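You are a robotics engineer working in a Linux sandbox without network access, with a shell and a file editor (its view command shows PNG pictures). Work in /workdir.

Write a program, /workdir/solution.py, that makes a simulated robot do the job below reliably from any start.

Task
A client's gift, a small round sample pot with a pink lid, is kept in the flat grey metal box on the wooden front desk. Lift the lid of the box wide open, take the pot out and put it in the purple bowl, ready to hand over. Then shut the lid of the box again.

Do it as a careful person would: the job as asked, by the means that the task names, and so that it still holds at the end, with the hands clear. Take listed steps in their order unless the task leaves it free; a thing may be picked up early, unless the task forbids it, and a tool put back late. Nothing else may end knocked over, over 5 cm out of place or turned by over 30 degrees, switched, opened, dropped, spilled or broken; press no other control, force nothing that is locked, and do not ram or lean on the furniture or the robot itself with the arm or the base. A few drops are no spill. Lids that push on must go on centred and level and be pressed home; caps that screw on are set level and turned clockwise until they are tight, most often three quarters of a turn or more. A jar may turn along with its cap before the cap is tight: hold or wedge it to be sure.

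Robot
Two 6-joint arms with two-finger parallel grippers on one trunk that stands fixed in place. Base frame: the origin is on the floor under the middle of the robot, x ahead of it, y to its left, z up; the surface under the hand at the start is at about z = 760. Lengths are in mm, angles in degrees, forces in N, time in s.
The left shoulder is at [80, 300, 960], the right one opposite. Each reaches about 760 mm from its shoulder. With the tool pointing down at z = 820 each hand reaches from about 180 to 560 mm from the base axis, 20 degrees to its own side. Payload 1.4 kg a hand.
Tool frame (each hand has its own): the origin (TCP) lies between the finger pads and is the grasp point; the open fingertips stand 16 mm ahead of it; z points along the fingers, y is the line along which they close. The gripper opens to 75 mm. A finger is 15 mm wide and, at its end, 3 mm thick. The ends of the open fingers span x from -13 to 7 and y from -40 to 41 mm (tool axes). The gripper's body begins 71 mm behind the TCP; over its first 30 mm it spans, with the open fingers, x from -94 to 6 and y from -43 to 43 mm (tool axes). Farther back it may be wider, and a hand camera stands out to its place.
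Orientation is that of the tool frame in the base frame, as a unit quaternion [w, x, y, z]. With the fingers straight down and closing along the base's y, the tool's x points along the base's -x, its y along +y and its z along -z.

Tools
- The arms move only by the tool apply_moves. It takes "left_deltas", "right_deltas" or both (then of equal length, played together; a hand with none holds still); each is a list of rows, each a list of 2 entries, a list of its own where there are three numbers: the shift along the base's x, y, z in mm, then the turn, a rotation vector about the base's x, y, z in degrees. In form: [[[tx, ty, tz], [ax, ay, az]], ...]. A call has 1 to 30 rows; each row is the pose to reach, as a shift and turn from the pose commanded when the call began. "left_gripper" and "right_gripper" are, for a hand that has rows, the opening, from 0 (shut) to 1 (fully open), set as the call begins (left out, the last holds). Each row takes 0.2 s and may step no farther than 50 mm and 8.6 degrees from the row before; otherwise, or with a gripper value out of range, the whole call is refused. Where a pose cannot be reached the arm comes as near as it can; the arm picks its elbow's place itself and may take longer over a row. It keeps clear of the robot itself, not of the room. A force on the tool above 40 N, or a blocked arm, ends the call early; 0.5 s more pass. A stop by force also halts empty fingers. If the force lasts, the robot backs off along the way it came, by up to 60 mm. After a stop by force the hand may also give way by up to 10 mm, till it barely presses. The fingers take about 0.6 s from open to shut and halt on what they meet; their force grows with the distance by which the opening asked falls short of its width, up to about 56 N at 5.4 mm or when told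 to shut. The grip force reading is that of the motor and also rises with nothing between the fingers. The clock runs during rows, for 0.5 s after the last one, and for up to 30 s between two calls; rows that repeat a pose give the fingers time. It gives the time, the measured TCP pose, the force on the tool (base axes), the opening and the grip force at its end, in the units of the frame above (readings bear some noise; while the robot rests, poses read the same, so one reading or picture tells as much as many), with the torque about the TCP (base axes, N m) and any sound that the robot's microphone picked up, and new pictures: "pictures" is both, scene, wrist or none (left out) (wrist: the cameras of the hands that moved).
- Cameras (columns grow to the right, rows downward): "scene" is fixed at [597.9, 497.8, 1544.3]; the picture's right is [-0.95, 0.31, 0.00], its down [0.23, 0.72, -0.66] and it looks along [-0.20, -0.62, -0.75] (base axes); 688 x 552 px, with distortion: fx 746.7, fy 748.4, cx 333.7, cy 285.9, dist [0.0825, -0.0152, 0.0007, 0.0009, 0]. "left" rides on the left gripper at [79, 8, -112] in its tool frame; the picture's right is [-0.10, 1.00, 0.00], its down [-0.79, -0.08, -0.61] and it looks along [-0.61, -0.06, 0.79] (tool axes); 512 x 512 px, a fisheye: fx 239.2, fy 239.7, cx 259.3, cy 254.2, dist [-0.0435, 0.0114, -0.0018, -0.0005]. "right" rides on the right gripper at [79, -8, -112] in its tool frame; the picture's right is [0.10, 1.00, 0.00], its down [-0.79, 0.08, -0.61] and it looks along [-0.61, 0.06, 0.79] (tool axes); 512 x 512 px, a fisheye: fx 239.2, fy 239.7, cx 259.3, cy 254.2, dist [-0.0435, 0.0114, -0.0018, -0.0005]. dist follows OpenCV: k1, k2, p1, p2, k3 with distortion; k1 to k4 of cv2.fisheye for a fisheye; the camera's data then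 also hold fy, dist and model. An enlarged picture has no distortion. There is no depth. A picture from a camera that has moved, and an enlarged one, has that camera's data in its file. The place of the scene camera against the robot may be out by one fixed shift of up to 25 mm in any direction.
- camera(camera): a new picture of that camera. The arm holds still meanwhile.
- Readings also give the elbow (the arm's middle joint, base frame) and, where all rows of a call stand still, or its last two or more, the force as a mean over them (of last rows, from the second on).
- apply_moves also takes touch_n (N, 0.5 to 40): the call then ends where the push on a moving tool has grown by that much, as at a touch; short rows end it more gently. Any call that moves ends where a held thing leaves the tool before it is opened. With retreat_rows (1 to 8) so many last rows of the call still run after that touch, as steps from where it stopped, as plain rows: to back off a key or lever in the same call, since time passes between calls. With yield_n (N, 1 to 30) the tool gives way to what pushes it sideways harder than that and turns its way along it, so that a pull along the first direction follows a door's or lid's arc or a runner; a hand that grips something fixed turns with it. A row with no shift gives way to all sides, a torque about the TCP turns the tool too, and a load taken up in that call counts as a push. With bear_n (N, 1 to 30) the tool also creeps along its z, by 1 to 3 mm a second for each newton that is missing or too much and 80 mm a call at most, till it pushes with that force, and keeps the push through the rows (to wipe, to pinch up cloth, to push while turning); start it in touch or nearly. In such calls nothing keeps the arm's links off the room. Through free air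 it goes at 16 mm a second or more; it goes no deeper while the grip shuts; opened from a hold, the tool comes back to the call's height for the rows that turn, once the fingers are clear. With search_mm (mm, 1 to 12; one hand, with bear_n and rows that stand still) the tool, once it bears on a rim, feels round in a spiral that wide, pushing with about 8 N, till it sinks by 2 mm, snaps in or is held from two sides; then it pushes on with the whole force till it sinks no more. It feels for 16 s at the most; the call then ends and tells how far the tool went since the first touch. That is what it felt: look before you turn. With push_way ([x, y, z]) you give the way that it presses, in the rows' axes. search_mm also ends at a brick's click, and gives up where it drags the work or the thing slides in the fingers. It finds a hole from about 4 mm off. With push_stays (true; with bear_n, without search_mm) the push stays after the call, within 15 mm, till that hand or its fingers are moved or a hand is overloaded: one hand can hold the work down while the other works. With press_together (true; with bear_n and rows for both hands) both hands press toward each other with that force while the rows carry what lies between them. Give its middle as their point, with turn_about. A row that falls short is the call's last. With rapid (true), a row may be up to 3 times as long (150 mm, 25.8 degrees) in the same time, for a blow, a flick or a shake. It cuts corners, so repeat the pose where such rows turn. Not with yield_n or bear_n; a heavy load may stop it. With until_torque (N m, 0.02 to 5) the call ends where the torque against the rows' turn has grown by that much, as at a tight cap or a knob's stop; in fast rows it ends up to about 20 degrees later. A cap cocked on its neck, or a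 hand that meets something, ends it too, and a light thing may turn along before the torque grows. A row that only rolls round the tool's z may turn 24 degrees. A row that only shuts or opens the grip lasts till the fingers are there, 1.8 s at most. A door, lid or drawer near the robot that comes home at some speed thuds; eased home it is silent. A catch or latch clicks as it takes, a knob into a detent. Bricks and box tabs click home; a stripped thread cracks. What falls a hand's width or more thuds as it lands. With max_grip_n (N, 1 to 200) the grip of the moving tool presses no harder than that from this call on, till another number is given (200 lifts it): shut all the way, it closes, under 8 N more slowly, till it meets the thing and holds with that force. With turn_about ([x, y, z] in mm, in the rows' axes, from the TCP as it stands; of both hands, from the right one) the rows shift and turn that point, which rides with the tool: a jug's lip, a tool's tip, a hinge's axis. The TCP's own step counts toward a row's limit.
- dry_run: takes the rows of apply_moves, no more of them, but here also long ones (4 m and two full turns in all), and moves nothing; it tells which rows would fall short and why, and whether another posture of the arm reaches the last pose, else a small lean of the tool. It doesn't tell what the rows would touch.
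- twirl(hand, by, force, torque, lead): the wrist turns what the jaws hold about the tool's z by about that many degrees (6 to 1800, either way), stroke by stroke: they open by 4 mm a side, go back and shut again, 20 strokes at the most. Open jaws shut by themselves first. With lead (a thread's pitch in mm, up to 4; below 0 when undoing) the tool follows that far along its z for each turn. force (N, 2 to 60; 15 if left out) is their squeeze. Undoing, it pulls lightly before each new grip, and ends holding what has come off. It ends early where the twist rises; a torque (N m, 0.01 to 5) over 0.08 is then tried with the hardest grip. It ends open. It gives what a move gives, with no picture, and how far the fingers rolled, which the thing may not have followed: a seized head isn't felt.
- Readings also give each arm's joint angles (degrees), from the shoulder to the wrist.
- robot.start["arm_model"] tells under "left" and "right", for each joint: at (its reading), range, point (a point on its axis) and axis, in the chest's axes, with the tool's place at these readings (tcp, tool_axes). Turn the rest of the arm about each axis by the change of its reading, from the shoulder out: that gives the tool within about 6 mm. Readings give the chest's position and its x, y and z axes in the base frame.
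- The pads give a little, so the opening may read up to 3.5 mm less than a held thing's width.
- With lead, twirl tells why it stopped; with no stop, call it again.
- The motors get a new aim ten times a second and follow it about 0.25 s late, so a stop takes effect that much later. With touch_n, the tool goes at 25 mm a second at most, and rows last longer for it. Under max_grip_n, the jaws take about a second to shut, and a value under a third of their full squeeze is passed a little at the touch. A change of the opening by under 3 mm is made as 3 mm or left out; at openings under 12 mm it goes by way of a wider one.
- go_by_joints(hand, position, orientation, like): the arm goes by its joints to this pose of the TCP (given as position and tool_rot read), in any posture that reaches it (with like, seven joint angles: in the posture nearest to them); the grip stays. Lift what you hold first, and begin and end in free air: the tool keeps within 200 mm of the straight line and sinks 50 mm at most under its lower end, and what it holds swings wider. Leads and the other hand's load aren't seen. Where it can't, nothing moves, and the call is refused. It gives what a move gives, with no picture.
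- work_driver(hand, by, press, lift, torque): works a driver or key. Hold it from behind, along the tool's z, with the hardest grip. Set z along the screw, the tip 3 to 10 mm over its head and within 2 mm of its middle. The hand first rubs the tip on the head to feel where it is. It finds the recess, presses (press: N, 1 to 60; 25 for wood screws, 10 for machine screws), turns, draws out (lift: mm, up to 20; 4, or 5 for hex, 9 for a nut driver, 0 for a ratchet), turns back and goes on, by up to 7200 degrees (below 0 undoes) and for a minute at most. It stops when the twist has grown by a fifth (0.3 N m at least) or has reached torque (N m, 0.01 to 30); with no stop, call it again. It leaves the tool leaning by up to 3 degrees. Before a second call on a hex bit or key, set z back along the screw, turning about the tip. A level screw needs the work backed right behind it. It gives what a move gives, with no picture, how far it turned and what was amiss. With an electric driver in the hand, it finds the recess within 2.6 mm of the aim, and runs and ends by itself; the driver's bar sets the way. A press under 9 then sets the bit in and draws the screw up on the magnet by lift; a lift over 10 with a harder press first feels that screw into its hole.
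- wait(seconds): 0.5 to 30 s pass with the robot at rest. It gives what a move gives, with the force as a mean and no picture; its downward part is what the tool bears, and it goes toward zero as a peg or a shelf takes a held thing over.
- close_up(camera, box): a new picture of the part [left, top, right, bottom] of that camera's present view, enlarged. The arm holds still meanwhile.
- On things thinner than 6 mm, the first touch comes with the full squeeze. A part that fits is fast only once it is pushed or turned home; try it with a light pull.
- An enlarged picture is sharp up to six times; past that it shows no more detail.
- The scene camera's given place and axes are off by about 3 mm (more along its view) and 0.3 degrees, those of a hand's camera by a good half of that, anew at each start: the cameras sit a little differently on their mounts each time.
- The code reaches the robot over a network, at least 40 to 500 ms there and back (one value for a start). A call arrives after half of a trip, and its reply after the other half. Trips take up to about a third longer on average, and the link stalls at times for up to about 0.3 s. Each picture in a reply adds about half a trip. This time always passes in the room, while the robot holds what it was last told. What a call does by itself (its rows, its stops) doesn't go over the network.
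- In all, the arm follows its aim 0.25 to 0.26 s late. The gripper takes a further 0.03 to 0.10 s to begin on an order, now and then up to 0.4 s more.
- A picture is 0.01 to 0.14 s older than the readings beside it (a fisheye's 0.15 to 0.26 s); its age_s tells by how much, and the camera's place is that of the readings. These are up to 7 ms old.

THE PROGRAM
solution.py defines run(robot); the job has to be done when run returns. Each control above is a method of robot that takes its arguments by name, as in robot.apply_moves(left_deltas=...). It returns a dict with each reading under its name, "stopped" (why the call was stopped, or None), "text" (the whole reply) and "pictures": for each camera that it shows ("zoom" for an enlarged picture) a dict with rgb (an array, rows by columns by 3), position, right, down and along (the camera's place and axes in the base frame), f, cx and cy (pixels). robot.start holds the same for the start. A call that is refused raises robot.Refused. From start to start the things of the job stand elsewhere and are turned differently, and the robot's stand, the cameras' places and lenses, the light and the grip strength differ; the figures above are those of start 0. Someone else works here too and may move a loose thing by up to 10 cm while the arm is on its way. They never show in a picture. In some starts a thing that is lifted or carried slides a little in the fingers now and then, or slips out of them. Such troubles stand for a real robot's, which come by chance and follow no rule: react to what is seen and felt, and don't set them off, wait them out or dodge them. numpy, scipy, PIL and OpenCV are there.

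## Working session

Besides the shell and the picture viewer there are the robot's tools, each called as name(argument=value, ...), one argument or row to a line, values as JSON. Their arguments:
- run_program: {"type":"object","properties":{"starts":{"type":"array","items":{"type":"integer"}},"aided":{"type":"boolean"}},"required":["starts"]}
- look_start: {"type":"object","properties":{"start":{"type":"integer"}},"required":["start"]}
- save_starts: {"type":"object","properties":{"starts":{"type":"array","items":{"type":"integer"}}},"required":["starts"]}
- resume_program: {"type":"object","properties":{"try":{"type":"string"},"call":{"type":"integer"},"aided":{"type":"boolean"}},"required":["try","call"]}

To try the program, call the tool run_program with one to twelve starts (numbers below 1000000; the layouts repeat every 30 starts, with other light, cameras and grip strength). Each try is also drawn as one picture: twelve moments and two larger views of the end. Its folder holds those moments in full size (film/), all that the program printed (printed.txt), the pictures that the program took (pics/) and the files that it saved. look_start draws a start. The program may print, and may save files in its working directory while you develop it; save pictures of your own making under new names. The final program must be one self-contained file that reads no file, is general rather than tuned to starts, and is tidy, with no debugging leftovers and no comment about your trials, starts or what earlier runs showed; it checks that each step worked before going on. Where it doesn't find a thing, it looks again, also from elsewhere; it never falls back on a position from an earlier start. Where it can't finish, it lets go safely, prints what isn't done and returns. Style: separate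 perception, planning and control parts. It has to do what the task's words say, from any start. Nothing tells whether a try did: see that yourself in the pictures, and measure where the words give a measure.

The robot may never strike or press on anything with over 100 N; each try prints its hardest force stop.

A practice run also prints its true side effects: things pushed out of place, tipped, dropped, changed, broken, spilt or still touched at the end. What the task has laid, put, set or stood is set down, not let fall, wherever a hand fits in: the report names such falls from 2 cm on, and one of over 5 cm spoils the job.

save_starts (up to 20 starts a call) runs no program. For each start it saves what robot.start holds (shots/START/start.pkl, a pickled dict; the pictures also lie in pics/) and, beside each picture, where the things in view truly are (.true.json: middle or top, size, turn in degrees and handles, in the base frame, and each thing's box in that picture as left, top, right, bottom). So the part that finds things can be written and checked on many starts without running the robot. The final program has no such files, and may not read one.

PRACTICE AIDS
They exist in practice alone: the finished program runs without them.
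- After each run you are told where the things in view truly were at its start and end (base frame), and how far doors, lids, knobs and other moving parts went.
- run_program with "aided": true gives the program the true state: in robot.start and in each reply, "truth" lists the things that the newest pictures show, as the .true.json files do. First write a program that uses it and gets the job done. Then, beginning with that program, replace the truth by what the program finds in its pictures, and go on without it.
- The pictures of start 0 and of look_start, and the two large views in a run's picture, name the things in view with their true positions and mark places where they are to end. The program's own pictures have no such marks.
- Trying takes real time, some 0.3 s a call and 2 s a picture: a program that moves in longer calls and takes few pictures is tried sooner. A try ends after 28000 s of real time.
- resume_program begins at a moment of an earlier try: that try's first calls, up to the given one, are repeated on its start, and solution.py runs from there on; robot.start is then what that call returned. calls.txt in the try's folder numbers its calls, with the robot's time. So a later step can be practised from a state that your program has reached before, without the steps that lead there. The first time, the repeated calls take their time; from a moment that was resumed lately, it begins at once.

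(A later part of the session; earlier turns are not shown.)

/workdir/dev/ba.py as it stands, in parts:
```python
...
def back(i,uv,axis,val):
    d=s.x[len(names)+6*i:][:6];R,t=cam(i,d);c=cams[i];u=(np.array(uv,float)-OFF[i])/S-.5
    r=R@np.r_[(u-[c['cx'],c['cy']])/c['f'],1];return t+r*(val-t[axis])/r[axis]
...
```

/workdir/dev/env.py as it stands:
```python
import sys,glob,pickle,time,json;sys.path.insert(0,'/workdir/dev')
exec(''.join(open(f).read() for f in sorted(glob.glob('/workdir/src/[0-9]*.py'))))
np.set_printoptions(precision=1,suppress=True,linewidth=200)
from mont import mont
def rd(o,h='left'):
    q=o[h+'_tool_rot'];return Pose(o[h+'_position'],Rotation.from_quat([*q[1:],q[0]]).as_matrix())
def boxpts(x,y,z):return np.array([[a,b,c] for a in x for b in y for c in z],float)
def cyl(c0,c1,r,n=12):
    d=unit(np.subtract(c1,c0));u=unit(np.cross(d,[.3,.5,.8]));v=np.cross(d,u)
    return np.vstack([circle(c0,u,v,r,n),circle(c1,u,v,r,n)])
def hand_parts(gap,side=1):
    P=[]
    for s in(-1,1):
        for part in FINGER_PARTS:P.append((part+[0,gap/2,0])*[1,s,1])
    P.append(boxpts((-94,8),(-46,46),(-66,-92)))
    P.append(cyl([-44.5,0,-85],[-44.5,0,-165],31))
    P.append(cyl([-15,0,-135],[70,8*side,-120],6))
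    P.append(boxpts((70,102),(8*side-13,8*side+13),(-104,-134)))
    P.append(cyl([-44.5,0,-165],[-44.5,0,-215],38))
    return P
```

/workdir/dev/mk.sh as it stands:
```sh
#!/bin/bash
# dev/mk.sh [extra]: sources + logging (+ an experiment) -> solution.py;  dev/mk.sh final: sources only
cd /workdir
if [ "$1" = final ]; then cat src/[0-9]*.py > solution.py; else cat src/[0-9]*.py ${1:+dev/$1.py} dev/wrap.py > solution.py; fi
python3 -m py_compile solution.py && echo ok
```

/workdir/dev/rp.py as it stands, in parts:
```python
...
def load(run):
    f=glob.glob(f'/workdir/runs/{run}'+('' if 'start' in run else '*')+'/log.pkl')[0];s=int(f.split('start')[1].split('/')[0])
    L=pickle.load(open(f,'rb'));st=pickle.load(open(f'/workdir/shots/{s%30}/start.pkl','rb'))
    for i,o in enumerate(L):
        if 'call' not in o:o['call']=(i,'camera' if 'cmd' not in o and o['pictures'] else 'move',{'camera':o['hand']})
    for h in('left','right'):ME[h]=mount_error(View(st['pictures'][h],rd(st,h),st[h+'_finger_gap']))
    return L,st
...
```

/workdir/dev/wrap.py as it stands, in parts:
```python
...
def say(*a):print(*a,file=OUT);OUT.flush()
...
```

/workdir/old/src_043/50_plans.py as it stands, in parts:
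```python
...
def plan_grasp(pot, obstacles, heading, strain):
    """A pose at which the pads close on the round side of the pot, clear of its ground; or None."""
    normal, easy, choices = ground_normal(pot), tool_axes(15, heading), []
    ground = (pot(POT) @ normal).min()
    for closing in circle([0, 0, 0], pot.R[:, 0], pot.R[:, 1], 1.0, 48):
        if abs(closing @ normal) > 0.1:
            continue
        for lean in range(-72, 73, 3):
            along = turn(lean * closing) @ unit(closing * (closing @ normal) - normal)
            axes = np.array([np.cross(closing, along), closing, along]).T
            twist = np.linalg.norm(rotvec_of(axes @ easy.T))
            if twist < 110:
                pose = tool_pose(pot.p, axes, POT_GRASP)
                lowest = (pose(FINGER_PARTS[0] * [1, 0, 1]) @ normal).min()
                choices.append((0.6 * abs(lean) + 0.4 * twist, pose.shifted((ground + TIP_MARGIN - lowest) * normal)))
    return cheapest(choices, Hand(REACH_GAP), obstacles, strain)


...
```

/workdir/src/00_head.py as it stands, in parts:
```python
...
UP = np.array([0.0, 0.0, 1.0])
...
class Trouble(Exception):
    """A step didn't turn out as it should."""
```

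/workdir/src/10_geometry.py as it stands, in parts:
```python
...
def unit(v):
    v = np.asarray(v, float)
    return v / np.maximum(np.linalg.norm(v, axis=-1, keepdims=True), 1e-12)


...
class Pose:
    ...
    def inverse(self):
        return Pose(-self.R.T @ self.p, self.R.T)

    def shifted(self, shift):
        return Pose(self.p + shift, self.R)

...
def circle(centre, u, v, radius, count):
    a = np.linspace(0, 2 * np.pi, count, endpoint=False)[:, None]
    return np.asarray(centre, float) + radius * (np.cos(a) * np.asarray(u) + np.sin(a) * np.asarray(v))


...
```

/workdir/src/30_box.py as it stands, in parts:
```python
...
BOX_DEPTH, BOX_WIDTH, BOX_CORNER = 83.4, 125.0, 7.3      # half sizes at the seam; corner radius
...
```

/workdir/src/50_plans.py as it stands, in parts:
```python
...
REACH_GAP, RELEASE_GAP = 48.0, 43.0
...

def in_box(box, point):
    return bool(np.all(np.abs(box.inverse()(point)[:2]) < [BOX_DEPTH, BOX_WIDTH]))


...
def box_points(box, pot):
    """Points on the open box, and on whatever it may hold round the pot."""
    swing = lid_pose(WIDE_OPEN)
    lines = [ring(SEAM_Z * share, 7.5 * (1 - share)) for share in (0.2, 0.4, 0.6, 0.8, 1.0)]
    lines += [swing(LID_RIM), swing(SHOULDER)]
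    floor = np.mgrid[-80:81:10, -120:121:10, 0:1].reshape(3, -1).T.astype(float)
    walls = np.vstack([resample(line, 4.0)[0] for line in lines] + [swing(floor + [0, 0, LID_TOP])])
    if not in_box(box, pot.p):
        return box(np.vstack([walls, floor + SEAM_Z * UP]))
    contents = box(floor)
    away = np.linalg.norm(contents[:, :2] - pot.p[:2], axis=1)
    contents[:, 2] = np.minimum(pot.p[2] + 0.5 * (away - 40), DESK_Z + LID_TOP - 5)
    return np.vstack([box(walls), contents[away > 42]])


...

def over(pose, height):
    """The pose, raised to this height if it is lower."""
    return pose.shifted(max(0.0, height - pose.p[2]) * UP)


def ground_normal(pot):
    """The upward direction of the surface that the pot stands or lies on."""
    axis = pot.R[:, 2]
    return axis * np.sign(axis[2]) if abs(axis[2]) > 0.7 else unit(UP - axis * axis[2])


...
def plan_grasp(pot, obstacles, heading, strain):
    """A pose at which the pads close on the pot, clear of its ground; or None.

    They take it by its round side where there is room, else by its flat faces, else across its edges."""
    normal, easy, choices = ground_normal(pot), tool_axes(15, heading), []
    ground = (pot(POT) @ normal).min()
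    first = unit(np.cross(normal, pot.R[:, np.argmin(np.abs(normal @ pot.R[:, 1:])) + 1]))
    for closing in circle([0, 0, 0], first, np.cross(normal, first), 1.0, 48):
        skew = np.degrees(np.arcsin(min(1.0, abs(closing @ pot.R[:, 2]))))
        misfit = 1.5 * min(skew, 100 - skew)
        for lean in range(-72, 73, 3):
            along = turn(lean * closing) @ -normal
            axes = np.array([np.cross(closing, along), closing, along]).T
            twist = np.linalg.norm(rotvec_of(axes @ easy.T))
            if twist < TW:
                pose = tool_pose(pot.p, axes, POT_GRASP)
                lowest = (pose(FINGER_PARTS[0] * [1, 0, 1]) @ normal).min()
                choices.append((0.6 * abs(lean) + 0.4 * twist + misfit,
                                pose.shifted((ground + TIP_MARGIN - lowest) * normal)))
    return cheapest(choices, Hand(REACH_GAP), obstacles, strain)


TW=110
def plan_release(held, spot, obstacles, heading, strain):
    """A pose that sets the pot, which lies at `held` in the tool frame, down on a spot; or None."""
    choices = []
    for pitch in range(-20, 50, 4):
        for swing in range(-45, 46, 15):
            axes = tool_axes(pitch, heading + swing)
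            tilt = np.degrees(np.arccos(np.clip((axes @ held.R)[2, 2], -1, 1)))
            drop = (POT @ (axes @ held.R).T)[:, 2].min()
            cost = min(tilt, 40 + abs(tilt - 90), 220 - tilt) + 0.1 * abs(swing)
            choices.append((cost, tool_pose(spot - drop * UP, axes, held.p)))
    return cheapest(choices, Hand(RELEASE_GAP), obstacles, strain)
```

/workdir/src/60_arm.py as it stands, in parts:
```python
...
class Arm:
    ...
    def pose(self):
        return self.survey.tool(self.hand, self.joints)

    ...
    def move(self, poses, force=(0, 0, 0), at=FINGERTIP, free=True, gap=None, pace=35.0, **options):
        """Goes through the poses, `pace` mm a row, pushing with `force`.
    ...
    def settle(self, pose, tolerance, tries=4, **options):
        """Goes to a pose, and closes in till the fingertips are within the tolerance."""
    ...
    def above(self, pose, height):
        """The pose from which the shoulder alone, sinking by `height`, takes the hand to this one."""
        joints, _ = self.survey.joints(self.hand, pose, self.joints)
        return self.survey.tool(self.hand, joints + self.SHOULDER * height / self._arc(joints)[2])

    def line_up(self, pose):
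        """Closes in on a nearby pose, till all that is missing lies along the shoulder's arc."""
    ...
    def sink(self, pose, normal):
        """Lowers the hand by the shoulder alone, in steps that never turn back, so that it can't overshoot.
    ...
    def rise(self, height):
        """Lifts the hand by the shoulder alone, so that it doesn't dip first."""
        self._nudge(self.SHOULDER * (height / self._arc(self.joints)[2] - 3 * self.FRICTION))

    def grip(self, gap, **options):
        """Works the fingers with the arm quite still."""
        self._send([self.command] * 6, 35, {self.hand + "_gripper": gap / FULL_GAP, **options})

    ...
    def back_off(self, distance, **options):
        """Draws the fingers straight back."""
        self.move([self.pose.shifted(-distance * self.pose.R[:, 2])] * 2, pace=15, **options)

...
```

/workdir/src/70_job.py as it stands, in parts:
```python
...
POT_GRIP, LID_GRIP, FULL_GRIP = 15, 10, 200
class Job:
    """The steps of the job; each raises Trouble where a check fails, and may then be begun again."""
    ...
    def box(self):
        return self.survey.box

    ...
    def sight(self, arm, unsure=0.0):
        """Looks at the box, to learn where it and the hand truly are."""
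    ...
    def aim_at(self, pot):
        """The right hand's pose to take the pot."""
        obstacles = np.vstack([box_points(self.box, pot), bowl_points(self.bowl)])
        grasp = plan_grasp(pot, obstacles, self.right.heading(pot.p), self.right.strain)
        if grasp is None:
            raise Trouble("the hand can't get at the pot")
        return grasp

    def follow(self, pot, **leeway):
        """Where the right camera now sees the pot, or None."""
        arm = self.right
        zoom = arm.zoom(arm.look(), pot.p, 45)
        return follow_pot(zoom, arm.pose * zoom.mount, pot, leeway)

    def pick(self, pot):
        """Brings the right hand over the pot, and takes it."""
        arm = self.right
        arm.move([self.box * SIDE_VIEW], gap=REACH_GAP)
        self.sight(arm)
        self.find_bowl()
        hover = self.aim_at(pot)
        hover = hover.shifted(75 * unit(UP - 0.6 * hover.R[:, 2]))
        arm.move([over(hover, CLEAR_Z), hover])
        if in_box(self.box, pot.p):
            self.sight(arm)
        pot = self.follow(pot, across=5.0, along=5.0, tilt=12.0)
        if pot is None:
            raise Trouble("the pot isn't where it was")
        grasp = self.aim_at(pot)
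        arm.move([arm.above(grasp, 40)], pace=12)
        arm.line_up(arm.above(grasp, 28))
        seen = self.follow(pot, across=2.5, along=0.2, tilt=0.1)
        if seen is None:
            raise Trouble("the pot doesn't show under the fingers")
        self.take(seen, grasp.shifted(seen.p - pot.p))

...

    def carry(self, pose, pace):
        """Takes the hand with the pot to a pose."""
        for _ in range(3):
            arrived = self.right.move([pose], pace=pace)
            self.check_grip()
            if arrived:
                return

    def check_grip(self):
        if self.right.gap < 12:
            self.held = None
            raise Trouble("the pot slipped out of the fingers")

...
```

```bash
cd /workdir && python3 - <<'E'
p='src/50_plans.py';s=open(p).read()
s=s.replace('''

TW=110
def plan_release''','''

def plan_release''').replace('twist < TW','twist < 110')
s=s.replace('''    """A pose at which the pads close on the pot, clear of its ground; or None.

    They take it by its round side where there is room, else by its flat faces, else across its edges."""
''','''    """A pose at which the pads close on the pot, clear of its ground; or None.

    They meet its round side or its flat faces squarely where there is room for that."""
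''')
s=s.replace('''    first = unit(np.cross(normal, pot.R[:, np.argmin(np.abs(normal @ pot.R[:, 1:])) + 1]))
    for closing in circle([0, 0, 0], first, np.cross(normal, first), 1.0, 48):
''','''    across = unit(np.cross(normal, [1, 0, 0]))
    for closing in circle([0, 0, 0], across, np.cross(normal, across), 1.0, 48):
''').replace('min(skew, 100 - skew)','min(skew, 90 - skew)')
s=s.replace('''def in_box(box, point):
    return bool(np.all(np.abs(box.inverse()(point)[:2]) < [BOX_DEPTH, BOX_WIDTH]))
''','''def in_box(box, point, margin=0.0):
    return bool(np.all(np.abs(box.inverse()(point)[:2]) - margin < [BOX_DEPTH, BOX_WIDTH]))
''')
s=s.replace('''def ground_normal(pot):''','''def on_its_side(pot):
    return abs(pot.R[2, 2]) < 0.7


def ground_normal(pot):''')
s=s.replace('''    return axis * np.sign(axis[2]) if abs(axis[2]) > 0.7 else unit(UP - axis * axis[2])
''','''    return unit(UP - axis * axis[2]) if on_its_side(pot) else axis * np.sign(axis[2])
''')
s=s.replace('''def ground_normal(pot):''','''def ground_normal(pot):''')
s=s.replace('''def over(pose, height):''','''def behind(pose, distance):
    """The pose, drawn back along the fingers."""
    return pose.shifted(-distance * pose.R[:, 2])


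def over(pose, height):''')
s=s.replace('''"""Points on the open box, and on whatever it may hold round the pot."""''','''"""Points on the open box, and on whatever it may hold besides the pot."""''')
open(p,'w').write(s)

p='src/60_arm.py';s=open(p).read()
s=s.replace('''self.move([self.pose.shifted(-distance * self.pose.R[:, 2])] * 2, pace=15, **options)''','''self.move([behind(self.pose, distance)] * 2, pace=15, **options)''')
open(p,'w').write(s)

p='src/70_job.py';s=open(p).read()
a=s.index('        if in_box(self.box, pot.p):\n            self.sight(arm)');b=s.index('    def carry(')
s=s[:a]+'''        if in_box(self.box, pot.p, margin=40):
            with suppress(Trouble):
                self.sight(arm)
        pot = self.follow(pot, across=5.0, along=5.0, tilt=12.0)
        if pot is None:
            raise Trouble("the pot isn't where it was")
        take = self.take_from_box if in_box(self.box, pot.p) else self.take_from_desk
        take(pot, self.aim_at(pot))
        if self.held is None:
            raise Trouble("the fingers missed the pot")
        self.check_grip()

    def last_look(self, pot, grasp):
        """The pot and the grasp, shifted to where the pot shows from just short of it."""
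        seen = self.follow(pot, across=2.5, along=0.2, tilt=0.1)
        if seen is None:
            raise Trouble("the pot doesn't show under the fingers")
        return seen, grasp.shifted(seen.p - pot.p)

    def take_from_box(self, pot, grasp):
        """Lowers the fingers round the pot, without touching what it stands on, and lifts it."""
        arm = self.right
        arm.move([arm.above(grasp, 40)], pace=12)
        arm.line_up(arm.above(grasp, 28))
        pot, grasp = self.last_look(pot, grasp)
        arm.line_up(arm.above(grasp, 26))
        if np.linalg.norm(arm.sink(grasp, ground_normal(pot))) < 5:
            self.close_on(pot)
        arm.rise(35)

    def take_from_desk(self, pot, grasp):
        """Reaches for a fallen pot along the fingers, which keeps them off the box, and draws it back."""
        arm = self.right
        arm.settle(behind(grasp, 35), 2, pace=12)
        pot, grasp = self.last_look(pot, grasp)
        arm.settle(behind(grasp, 12), 2, tries=2, pace=8)
        arm.settle(grasp, 2, tries=3, pace=8)
        if np.linalg.norm(arm.pose.p - grasp.p) < 6:
            self.close_on(pot)
        arm.move([behind(grasp, 35).shifted(10 * UP)], pace=10)

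    def close_on(self, pot):
        """Shuts the fingers, and opens them again unless they hold something as wide as the pot."""
        arm = self.right
        arm.grip(0, max_grip_n=POT_GRIP)
        if (14 if on_its_side(pot) else 25) < arm.gap < 37:
            self.held, self.origin = arm.pose.inverse() * pot, arm.pose
            self.held.p[1] = 0
        else:
            arm.grip(REACH_GAP)

'''+s[b:]
open(p,'w').write(s)
E
diff -r old/src_043 src; dev/mk.sh
cat > dev/slides.py <<'E'
from env import *
for f in sorted(glob.glob('/workdir/runs/0[2-4]*/log.pkl')):
    try:L=pickle.load(open(f,'rb'))
    except Exception as e:continue
    rel=[]
    for o in L:
        if o.get('tag') in('place','set_down','pick') and 25<o['right_finger_gap']<33:
            t=[x for x in o.get('truth',[]) if x['name']=='sample pot of cream']
            if t:rel.append(rd(o,'right').inverse()(t[0]['centre']))
    if len(rel)>3:
        rel=np.array(rel);print(f.split('/')[3],len(rel),'first',rel[0],'largest jump',np.abs(np.diff(rel,axis=0)).max(axis=0),'total',rel[-1]-rel[0])
E
cd dev && timeout 500 python3 slides.py
```

```text
diff -r old/src_043/50_plans.py src/50_plans.py
55,56c55,56
< def in_box(box, point):
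<     return bool(np.all(np.abs(box.inverse()(point)[:2]) < [BOX_DEPTH, BOX_WIDTH]))
---
> def in_box(box, point, margin=0.0):
>     return bool(np.all(np.abs(box.inverse()(point)[:2]) - margin < [BOX_DEPTH, BOX_WIDTH]))
64c64
<     """Points on the open box, and on whatever it may hold round the pot."""
---
>     """Points on the open box, and on whatever it may hold besides the pot."""
66c66,67
<     lines = [ring(z, 0.0) for z in (15, 35, SEAM_Z)] + [swing(LID_RIM), swing(SHOULDER)]
---
>     lines = [ring(SEAM_Z * share, 7.5 * (1 - share)) for share in (0.2, 0.4, 0.6, 0.8, 1.0)]
>     lines += [swing(LID_RIM), swing(SHOULDER)]
68a70,71
>     if not in_box(box, pot.p):
>         return box(np.vstack([walls, floor + SEAM_Z * UP]))
94a98,102
> def behind(pose, distance):
>     """The pose, drawn back along the fingers."""
>     return pose.shifted(-distance * pose.R[:, 2])
> 
> 
99a108,111
> def on_its_side(pot):
>     return abs(pot.R[2, 2]) < 0.7
> 
> 
103c115
<     return axis * np.sign(axis[2]) if abs(axis[2]) > 0.7 else unit(UP - axis * axis[2])
---
>     return unit(UP - axis * axis[2]) if on_its_side(pot) else axis * np.sign(axis[2])
122c134,136
<     """A pose at which the pads close on the round side of the pot, clear of its ground; or None."""
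---
>     """A pose at which the pads close on the pot, clear of its ground; or None.
> 
>     They meet its round side or its flat faces squarely where there is room for that."""
125,127c139,142
<     for closing in circle([0, 0, 0], pot.R[:, 0], pot.R[:, 1], 1.0, 48):
<         if abs(closing @ normal) > 0.1:
<             continue
---
>     across = unit(np.cross(normal, [1, 0, 0]))
>     for closing in circle([0, 0, 0], across, np.cross(normal, across), 1.0, 48):
>         skew = np.degrees(np.arcsin(min(1.0, abs(closing @ pot.R[:, 2]))))
>         misfit = 1.5 * min(skew, 90 - skew)
129c144
<             along = turn(lean * closing) @ unit(closing * (closing @ normal) - normal)
---
>             along = turn(lean * closing) @ -normal
135c150,151
<                 choices.append((0.6 * abs(lean) + 0.4 * twist, pose.shifted((ground + TIP_MARGIN - lowest) * normal)))
---
>                 choices.append((0.6 * abs(lean) + 0.4 * twist + misfit,
>                                 pose.shifted((ground + TIP_MARGIN - lowest) * normal)))
diff -r old/src_043/60_arm.py src/60_arm.py
157c157
<         self.move([self.pose.shifted(-distance * self.pose.R[:, 2])] * 2, pace=15, **options)
---
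>         self.move([behind(self.pose, distance)] * 2, pace=15, **options)
diff -r old/src_043/70_job.py src/70_job.py
292,293c292,294
<         if in_box(self.box, pot.p):
<             self.sight(arm)
---
>         if in_box(self.box, pot.p, margin=40):
>             with suppress(Trouble):
>                 self.sight(arm)
297,299c298,305
<         grasp = self.aim_at(pot)
<         arm.move([arm.above(grasp, 40)], pace=12)
<         arm.line_up(arm.above(grasp, 28))
---
>         take = self.take_from_box if in_box(self.box, pot.p) else self.take_from_desk
>         take(pot, self.aim_at(pot))
>         if self.held is None:
>             raise Trouble("the fingers missed the pot")
>         self.check_grip()
> 
>     def last_look(self, pot, grasp):
>         """The pot and the grasp, shifted to where the pot shows from just short of it."""
303c309
<         self.take(seen, grasp.shifted(seen.p - pot.p))
---
>         return seen, grasp.shifted(seen.p - pot.p)
305c311
<     def take(self, pot, grasp):
---
>     def take_from_box(self, pot, grasp):
307a314,316
>         arm.move([arm.above(grasp, 40)], pace=12)
>         arm.line_up(arm.above(grasp, 28))
>         pot, grasp = self.last_look(pot, grasp)
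310,315c319
<             arm.grip(0, max_grip_n=POT_GRIP)
<             if 25 < arm.gap < 35:
<                 self.held, self.origin = arm.pose.inverse() * pot, arm.pose
<                 self.held.p[1] = 0
<             else:
<                 arm.grip(REACH_GAP)
---
>             self.close_on(pot)
317,319c321,341
<         if self.held is None:
<             raise Trouble("the fingers missed the pot")
<         self.check_grip()
---
> 
>     def take_from_desk(self, pot, grasp):
>         """Reaches for a fallen pot along the fingers, which keeps them off the box, and draws it back."""
>         arm = self.right
>         arm.settle(behind(grasp, 35), 2, pace=12)
>         pot, grasp = self.last_look(pot, grasp)
>         arm.settle(behind(grasp, 12), 2, tries=2, pace=8)
>         arm.settle(grasp, 2, tries=3, pace=8)
>         if np.linalg.norm(arm.pose.p - grasp.p) < 6:
>             self.close_on(pot)
>         arm.move([behind(grasp, 35).shifted(10 * UP)], pace=10)
> 
>     def close_on(self, pot):
>         """Shuts the fingers, and opens them again unless they hold something as wide as the pot."""
>         arm = self.right
>         arm.grip(0, max_grip_n=POT_GRIP)
>         if (14 if on_its_side(pot) else 25) < arm.gap < 37:
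>             self.held, self.origin = arm.pose.inverse() * pot, arm.pose
>             self.held.p[1] = 0
>         else:
>             arm.grip(REACH_GAP)
ok
023_start1 11 first [10.4 -3.9 15.1] largest jump [1.9 2.8 4.1] total [-2.4  2.  -4.9]
024_start17 15 first [ 17.1 -10.4  19.7] largest jump [7.8 4.9 3.9] total [-8.8  7.4 -6.1]
024_start7 14 first [ 8.2 -1.5 10.1] largest jump [6.1 3.4 2.6] total [-4.9  1.6 -3.6]
025_start3 17 first [6.4 1.6 9.8] largest jump [2.8 2.1 2.7] total [-1.8 -0.4 -1.6]
025_start4 9 first [ 9.1  0.8 11.7] largest jump [2.2 3.8 1.3] total [-3.  -1.2 -2.8]
025_start5 13 first [20.8  2.1  9.4] largest jump [11.5  5.1  2. ] total [-13.1  -6.3  -1.2]
025_start6 15 first [14.3 -9.2 15.9] largest jump [6.2 2.9 2.6] total [-5.   4.1 -4.4]
025_start8 15 first [19.4 -9.  17.9] largest jump [7.2 3.3 5.9] total [-7.7  4.  -6.4]
025_start9 10 first [ 9.   3.3 11.3] largest jump [1.6 3.3 1.8] total [-2.5 -2.9 -2. ]
028_start4 12 first [10.7  1.6 20.7] largest jump [5.  1.8 1. ] total [-3.1 -1.5 -2.1]
028_start5 13 first [11.5 -4.4 22.5] largest jump [6.1 3.  2.4] total [-6.7  1.  -2.5]
028_start9 12 first [ 6.1  2.8 18.7] largest jump [2.2 2.2 1.9] total [-1.3 -2.2 -2.4]
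029_start10 15 first [15.7 -2.1 20.5] largest jump [4.9 2.5 1.3] total [-4.   2.  -1.2]
029_start11 13 first [17.6 -3.  22.6] largest jump [7.5 3.2 3.4] total [-8.3  0.3 -2.1]
029_start13 12 first [18.6 -4.4 20.4] largest jump [9.5 3.1 3.7] total [-8.6 -1.8 -3.7]
029_start16 12 first [ 27.9 -13.5  30.2] largest jump [9.2 4.2 4.9] total [-9.9  3.5 -4.9]
029_start19 12 first [16.8 -2.7 19.7] largest jump [7.5 2.8 1.4] total [-6.2 -0.5 -0.9]
029_start8 13 first [18.7 -4.3 26.6] largest jump [11.4  2.5  5.2] total [-9.6  0.7 -4.7]
030_start11 13 first [18.5 -4.9 22.1] largest jump [8.1 2.4 1.2] total [-7.8  1.5 -3.1]
030_start7 14 first [10.4  1.4 17.4] largest jump [5.2 1.3 2.3] total [-4.5 -1.6 -2.8]
031_start12 18 first [ 9.3  0.8 18. ] largest jump [8.6 2.7 2.5] total [-9.1 -0.9 -1.5]
031_start15 20 first [18.  -6.1 29.5] largest jump [6.1 3.1 8.6] total [-16.3   0.9 -11.8]
031_start18 4 first [12.2 -3.1 22.9] largest jump [6.5 1.  2.4] total [-4.8  1.1 -1.6]
032_start30 12 first [ 3.6  0.7 14.5] largest jump [1.6 1.2 1.7] total [ 0.9 -0.1 -0.7]
032_start31 12 first [ 8.8 -1.8 19.7] largest jump [4.6 1.3 3.7] total [-4.   0.1 -3.1]
032_start32 15 first [ 4.7  2.6 17.3] largest jump [2.7 1.8 3.9] total [-2.2 -1.5 -4.5]
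032_start33 13 first [ 5.6  1.2 19. ] largest jump [1.  2.2 2.5] total [-2.   0.4 -4.5]
032_start36 12 first [19.7 -3.1 21.9] largest jump [7.1 0.7 3.1] total [-8.4 -1.3 -3.5]
032_start37 13 first [ 6.3  1.6 17.1] largest jump [4.1 2.2 1.6] total [-4.8 -1.6 -1.8]
032_start40 13 first [15.2 -2.9 22.4] largest jump [5.3 1.3 1.1] total [-6.1  2.  -0.4]
032_start47 12 first [ 14.8 -10.8  24.2] largest jump [8.2 5.5 3.3] total [-8.4  8.  -4.7]
033_start19 12 first [15.1 -1.2 17.6] largest jump [8.7 2.4 1.1] total [-8.3 -2.2 -0.8]
033_start49 14 first [17.8 -3.4 17.8] largest jump [9.7 3.5 1.4] total [-9.2  0.  -1.6]
034_start61 13 first [ 8.9 -2.1 20.7] largest jump [4.9 1.1 2.6] total [-3.6  0.9 -3.7]
034_start62 12 first [ 5.9  4.7 17.7] largest jump [1.6 3.4 3. ] total [-2.9 -3.4 -2.7]
034_start63 12 first [ 5.4 -0.1 16.8] largest jump [2.7 1.3 3.7] total [-1.4  1.4 -5. ]
034_start64 13 first [ 8.8 -0.3 20.2] largest jump [1.4 1.7 1.5] total [-2.5 -0.1 -3.2]
034_start65 14 first [11.2 -5.4 22.5] largest jump [4.4 1.6 1.7] total [-5.7  1.  -1.8]
035_start66 12 first [21.1 -4.2 21.7] largest jump [6.7 2.8 1.8] total [-8.3 -0.7 -2.3]
035_start67 12 first [ 8.8  0.3 16.2] largest jump [3.9 1.7 1.8] total [-4.9  0.2 -2.1]
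035_start68 12 first [19.9 -5.  22.6] largest jump [10.4  1.6  5.3] total [-10.5   1.5  -6.2]
035_start69 13 first [ 2.9  2.9 18.9] largest jump [1.8 2.2 2.2] total [-1.6 -2.1 -2.4]
035_start70 13 first [15.3 -3.7 21.1] largest jump [4.8 1.2 0.7] total [-5.4  2.3 -1. ]
035_start71 13 first [16.3 -3.3 23.4] largest jump [7.3 0.9 1.6] total [-7.3  1.6 -2.7]
035_start72 13 first [ 6.2 -3.  17.6] largest jump [4.5 2.7 3.7] total [-3.3  2.7 -4.6]
035_start73 13 first [17.7 -6.9 22.5] largest jump [8.1 0.9 3.9] total [-7.9  0.2 -4.8]
035_start74 12 first [12.3 -2.8 22.5] largest jump [5.6 1.7 1.4] total [-6.4  0.7 -2.2]
035_start75 12 first [15.5 -4.8 27.9] largest jump [8.4 2.7 6.6] total [-6.7  1.9 -4.8]
035_start76 12 first [ 26.2 -13.7  30.2] largest jump [14.6  2.4  3.7] total [-13.5   1.7  -3.6]
035_start77 14 first [17.3 -8.9 27.8] largest jump [8.9 6.5 4.3] total [-9.9  5.2 -4.5]
036_start60 14 first [ 2.5  0.5 16.5] largest jump [1.4 0.9 1.5] total [ 1.  -0.2 -2.1]
036_start78 12 first [12.7 -4.8 22.7] largest jump [5.3 1.7 1.5] total [-5.7  3.5 -2.6]
036_start79 12 first [14.6 -2.5 19.1] largest jump [7.1 2.5 2.4] total [-7.1 -0.9 -1.5]
038_start22 12 first [ 1.7  5.1 16.3] largest jump [0.8 3.1 1. ] total [-1.3 -2.4 -1.3]
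038_start23 14 first [12.8  1.8 16.7] largest jump [5.6 2.9 1.7] total [-3.9 -1.2 -0.3]
038_start26 14 first [-7.8  7.9  9.4] largest jump [8.5 2.4 2.1] total [ 9.8 -1.7  3.8]
042_start83 14 first [12.5  0.1 16.3] largest jump [7.3 0.9 1.1] total [-5.3 -0.8 -0.1]
042_start86 19 first [-9.8  7.8  9.8] largest jump [11.2  2.7  3.1] total [11.1 -3.   2.9]
```

```bash
cd /workdir && python3 - <<'E'
import pickle,numpy as np
st=pickle.load(open('shots/9/start.pkl','rb'))
am={h:{k:np.asarray(v).tolist() for k,v in st['arm_model'][h].items()} for h in('left','right')}
open('dev/e23.py','w').write('''

# ---- practice only: begin from a resumed moment ----
AM=%r
_init0=Job.__init__
def init(self,robot):
    s=dict(robot.start);say('start keys',sorted(s))
    s.setdefault('arm_model',AM);s['pictures']={}
    w=robot.apply_moves(left_deltas=[[[0,0,0],[0,0,0]]]*4,right_deltas=[[[0,0,0],[0,0,0]]]*4,left_gripper=1,right_gripper=1)
    s.update({k:v for k,v in w.items() if k!='pictures'})
    for h in('left','right'):s['pictures'][h]=robot.camera(camera=h)['pictures'][h]
    robot.start=s;_init0(self,robot)
Job.__init__=init
'''%am)
E
dev/mk.sh e23
```

```text
ok
```

resume_program(
  try="043_start99",
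  call=135,
  aided=true,
)

```text
start 99: the program ran to its end; ended at 753 s after 434 calls; force stops 0; side effects: none; picture: runs/044_start99/film.png
truly, at the start (base frame, mm): cash box lid middle [478.0, 121.0, 836.0], turned to -0.0 degrees (shut 0.0, open 105.0); mask bowl middle [490.0, -210.0, 788.0], turned -16.0 degrees; tube of hand cream middle [470.0, 350.0, 825.0], turned -100.0 degrees; gift card middle [370.0, -310.0, 760.0], turned -100.0 degrees; body tape measure middle [366.0, 350.0, 768.0], turned -180.0 degrees; receipt printer feed button middle [599.0, -325.0, 891.0], slid to -0.0 (shut 0.0, open 2.0); cash box middle [480.0, 121.0, 786.0], turned -90.0 degrees; card reader middle [484.0, 88.0, 804.0], turned 180.0 degrees; dust cloth middle [412.0, 548.0, 763.0], its own corners [[322.0, 660.0, 763.0], [299.0, 464.0, 764.0], [496.0, 440.0, 764.0], [519.0, 636.0, 764.0]], 100% lying open; receipt printer middle [670.0, -280.0, 824.0], turned -90.0 degrees; receipt printer paper lid middle [695.0, -280.0, 879.0], turned to -0.0 degrees (shut 0.0, open 95.0); aroma diffuser power switch middle [575.0, -546.0, 786.0], turned to -7.0 degrees (shut -7.0, open 7.0); aroma diffuser lid middle [653.0, -520.0, 879.0], turned to -0.0 degrees (shut 0.0, open 100.0); tissue box middle [720.0, 320.0, 796.0], turned -88.0 degrees; aroma diffuser middle [646.0, -520.0, 815.0], turned -90.0 degrees; jar of sugar scrub middle [697.0, 186.0, 1185.0], turned -78.0 degrees
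truly, at the end (base frame, mm): cash box lid middle [478.0, 123.0, 836.0], turned to -0.0 degrees (shut 0.0, open 105.0); sample pot of cream middle [527.0, -19.0, 775.0], turned -43.0 degrees; mask bowl middle [518.0, -223.0, 788.0], turned -15.0 degrees; tube of hand cream middle [470.0, 350.0, 825.0], turned -100.0 degrees; body tape measure middle [366.0, 350.0, 768.0], turned -180.0 degrees; gift card middle [370.0, -310.0, 760.0], turned -100.0 degrees; receipt printer feed button middle [599.0, -325.0, 891.0], slid to -0.0 (shut 0.0, open 2.0); cash box middle [480.0, 123.0, 786.0], turned -90.0 degrees; dust cloth middle [412.0, 548.0, 763.0], its own corners [[322.0, 660.0, 763.0], [299.0, 464.0, 764.0], [496.0, 440.0, 764.0], [519.0, 636.0, 764.0]], 100% lying open; card reader middle [483.0, 91.0, 799.0], turned 179.0 degrees; receipt printer paper lid middle [695.0, -280.0, 879.0], turned to -0.0 degrees (shut 0.0, open 95.0); receipt printer middle [670.0, -280.0, 824.0], turned -90.0 degrees; jar of night cream middle [696.0, 348.0, 1185.0], turned -75.0 degrees; jar of sugar scrub middle [698.0, 267.0, 1185.0], turned -74.0 degrees; aroma diffuser lid middle [653.0, -520.0, 879.0], turned to -0.0 degrees (shut 0.0, open 100.0); tube of foot balm middle [683.0, -339.0, 1225.0], turned -85.0 degrees
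truly, parts that move: cash box lid turns from 0 (shut) to 105 (open) degrees: -0 at the start, -0 to 105 on the way, -0 at the end; receipt printer feed button slides from 0 (shut) to 2 (open) mm: -0 at the start, -0 to -0 on the way, -0 at the end; receipt printer paper lid turns from 0 (shut) to 95 (open) degrees: -0 at the start, -0 to -0 on the way, -0 at the end; aroma diffuser power switch turns from -7 (shut) to 7 (open) degrees: -7 at the start, -7 to -7 on the way, -7 at the end; aroma diffuser lid turns from 0 (shut) to 100 (open) degrees: -0 at the start, -0 to -0 on the way, -0 at the end; card reader enter key slides from 0 (shut) to 2 (open) mm: -0 at the start, -0 to -0 on the way, -0 at the end; card reader five key slides from 0 (shut) to 2 (open) mm: -0 at the start, -0 to -0 on the way, -0 at the end; card reader cancel key slides from 0 (shut) to 2 (open) mm: -0 at the start, -0 to -0 on the way, -0 at the end
Trouble: the pot doesn't show under the fingers
Trouble: the pot doesn't show under the fingers
Trouble: the pot doesn't show under the fingers
Trouble: the pot doesn't show under the fingers
Trouble: the pot doesn't show under the fingers
Trouble: the pot doesn't get down to its place
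Not done: the pot isn't in the bowl.
```

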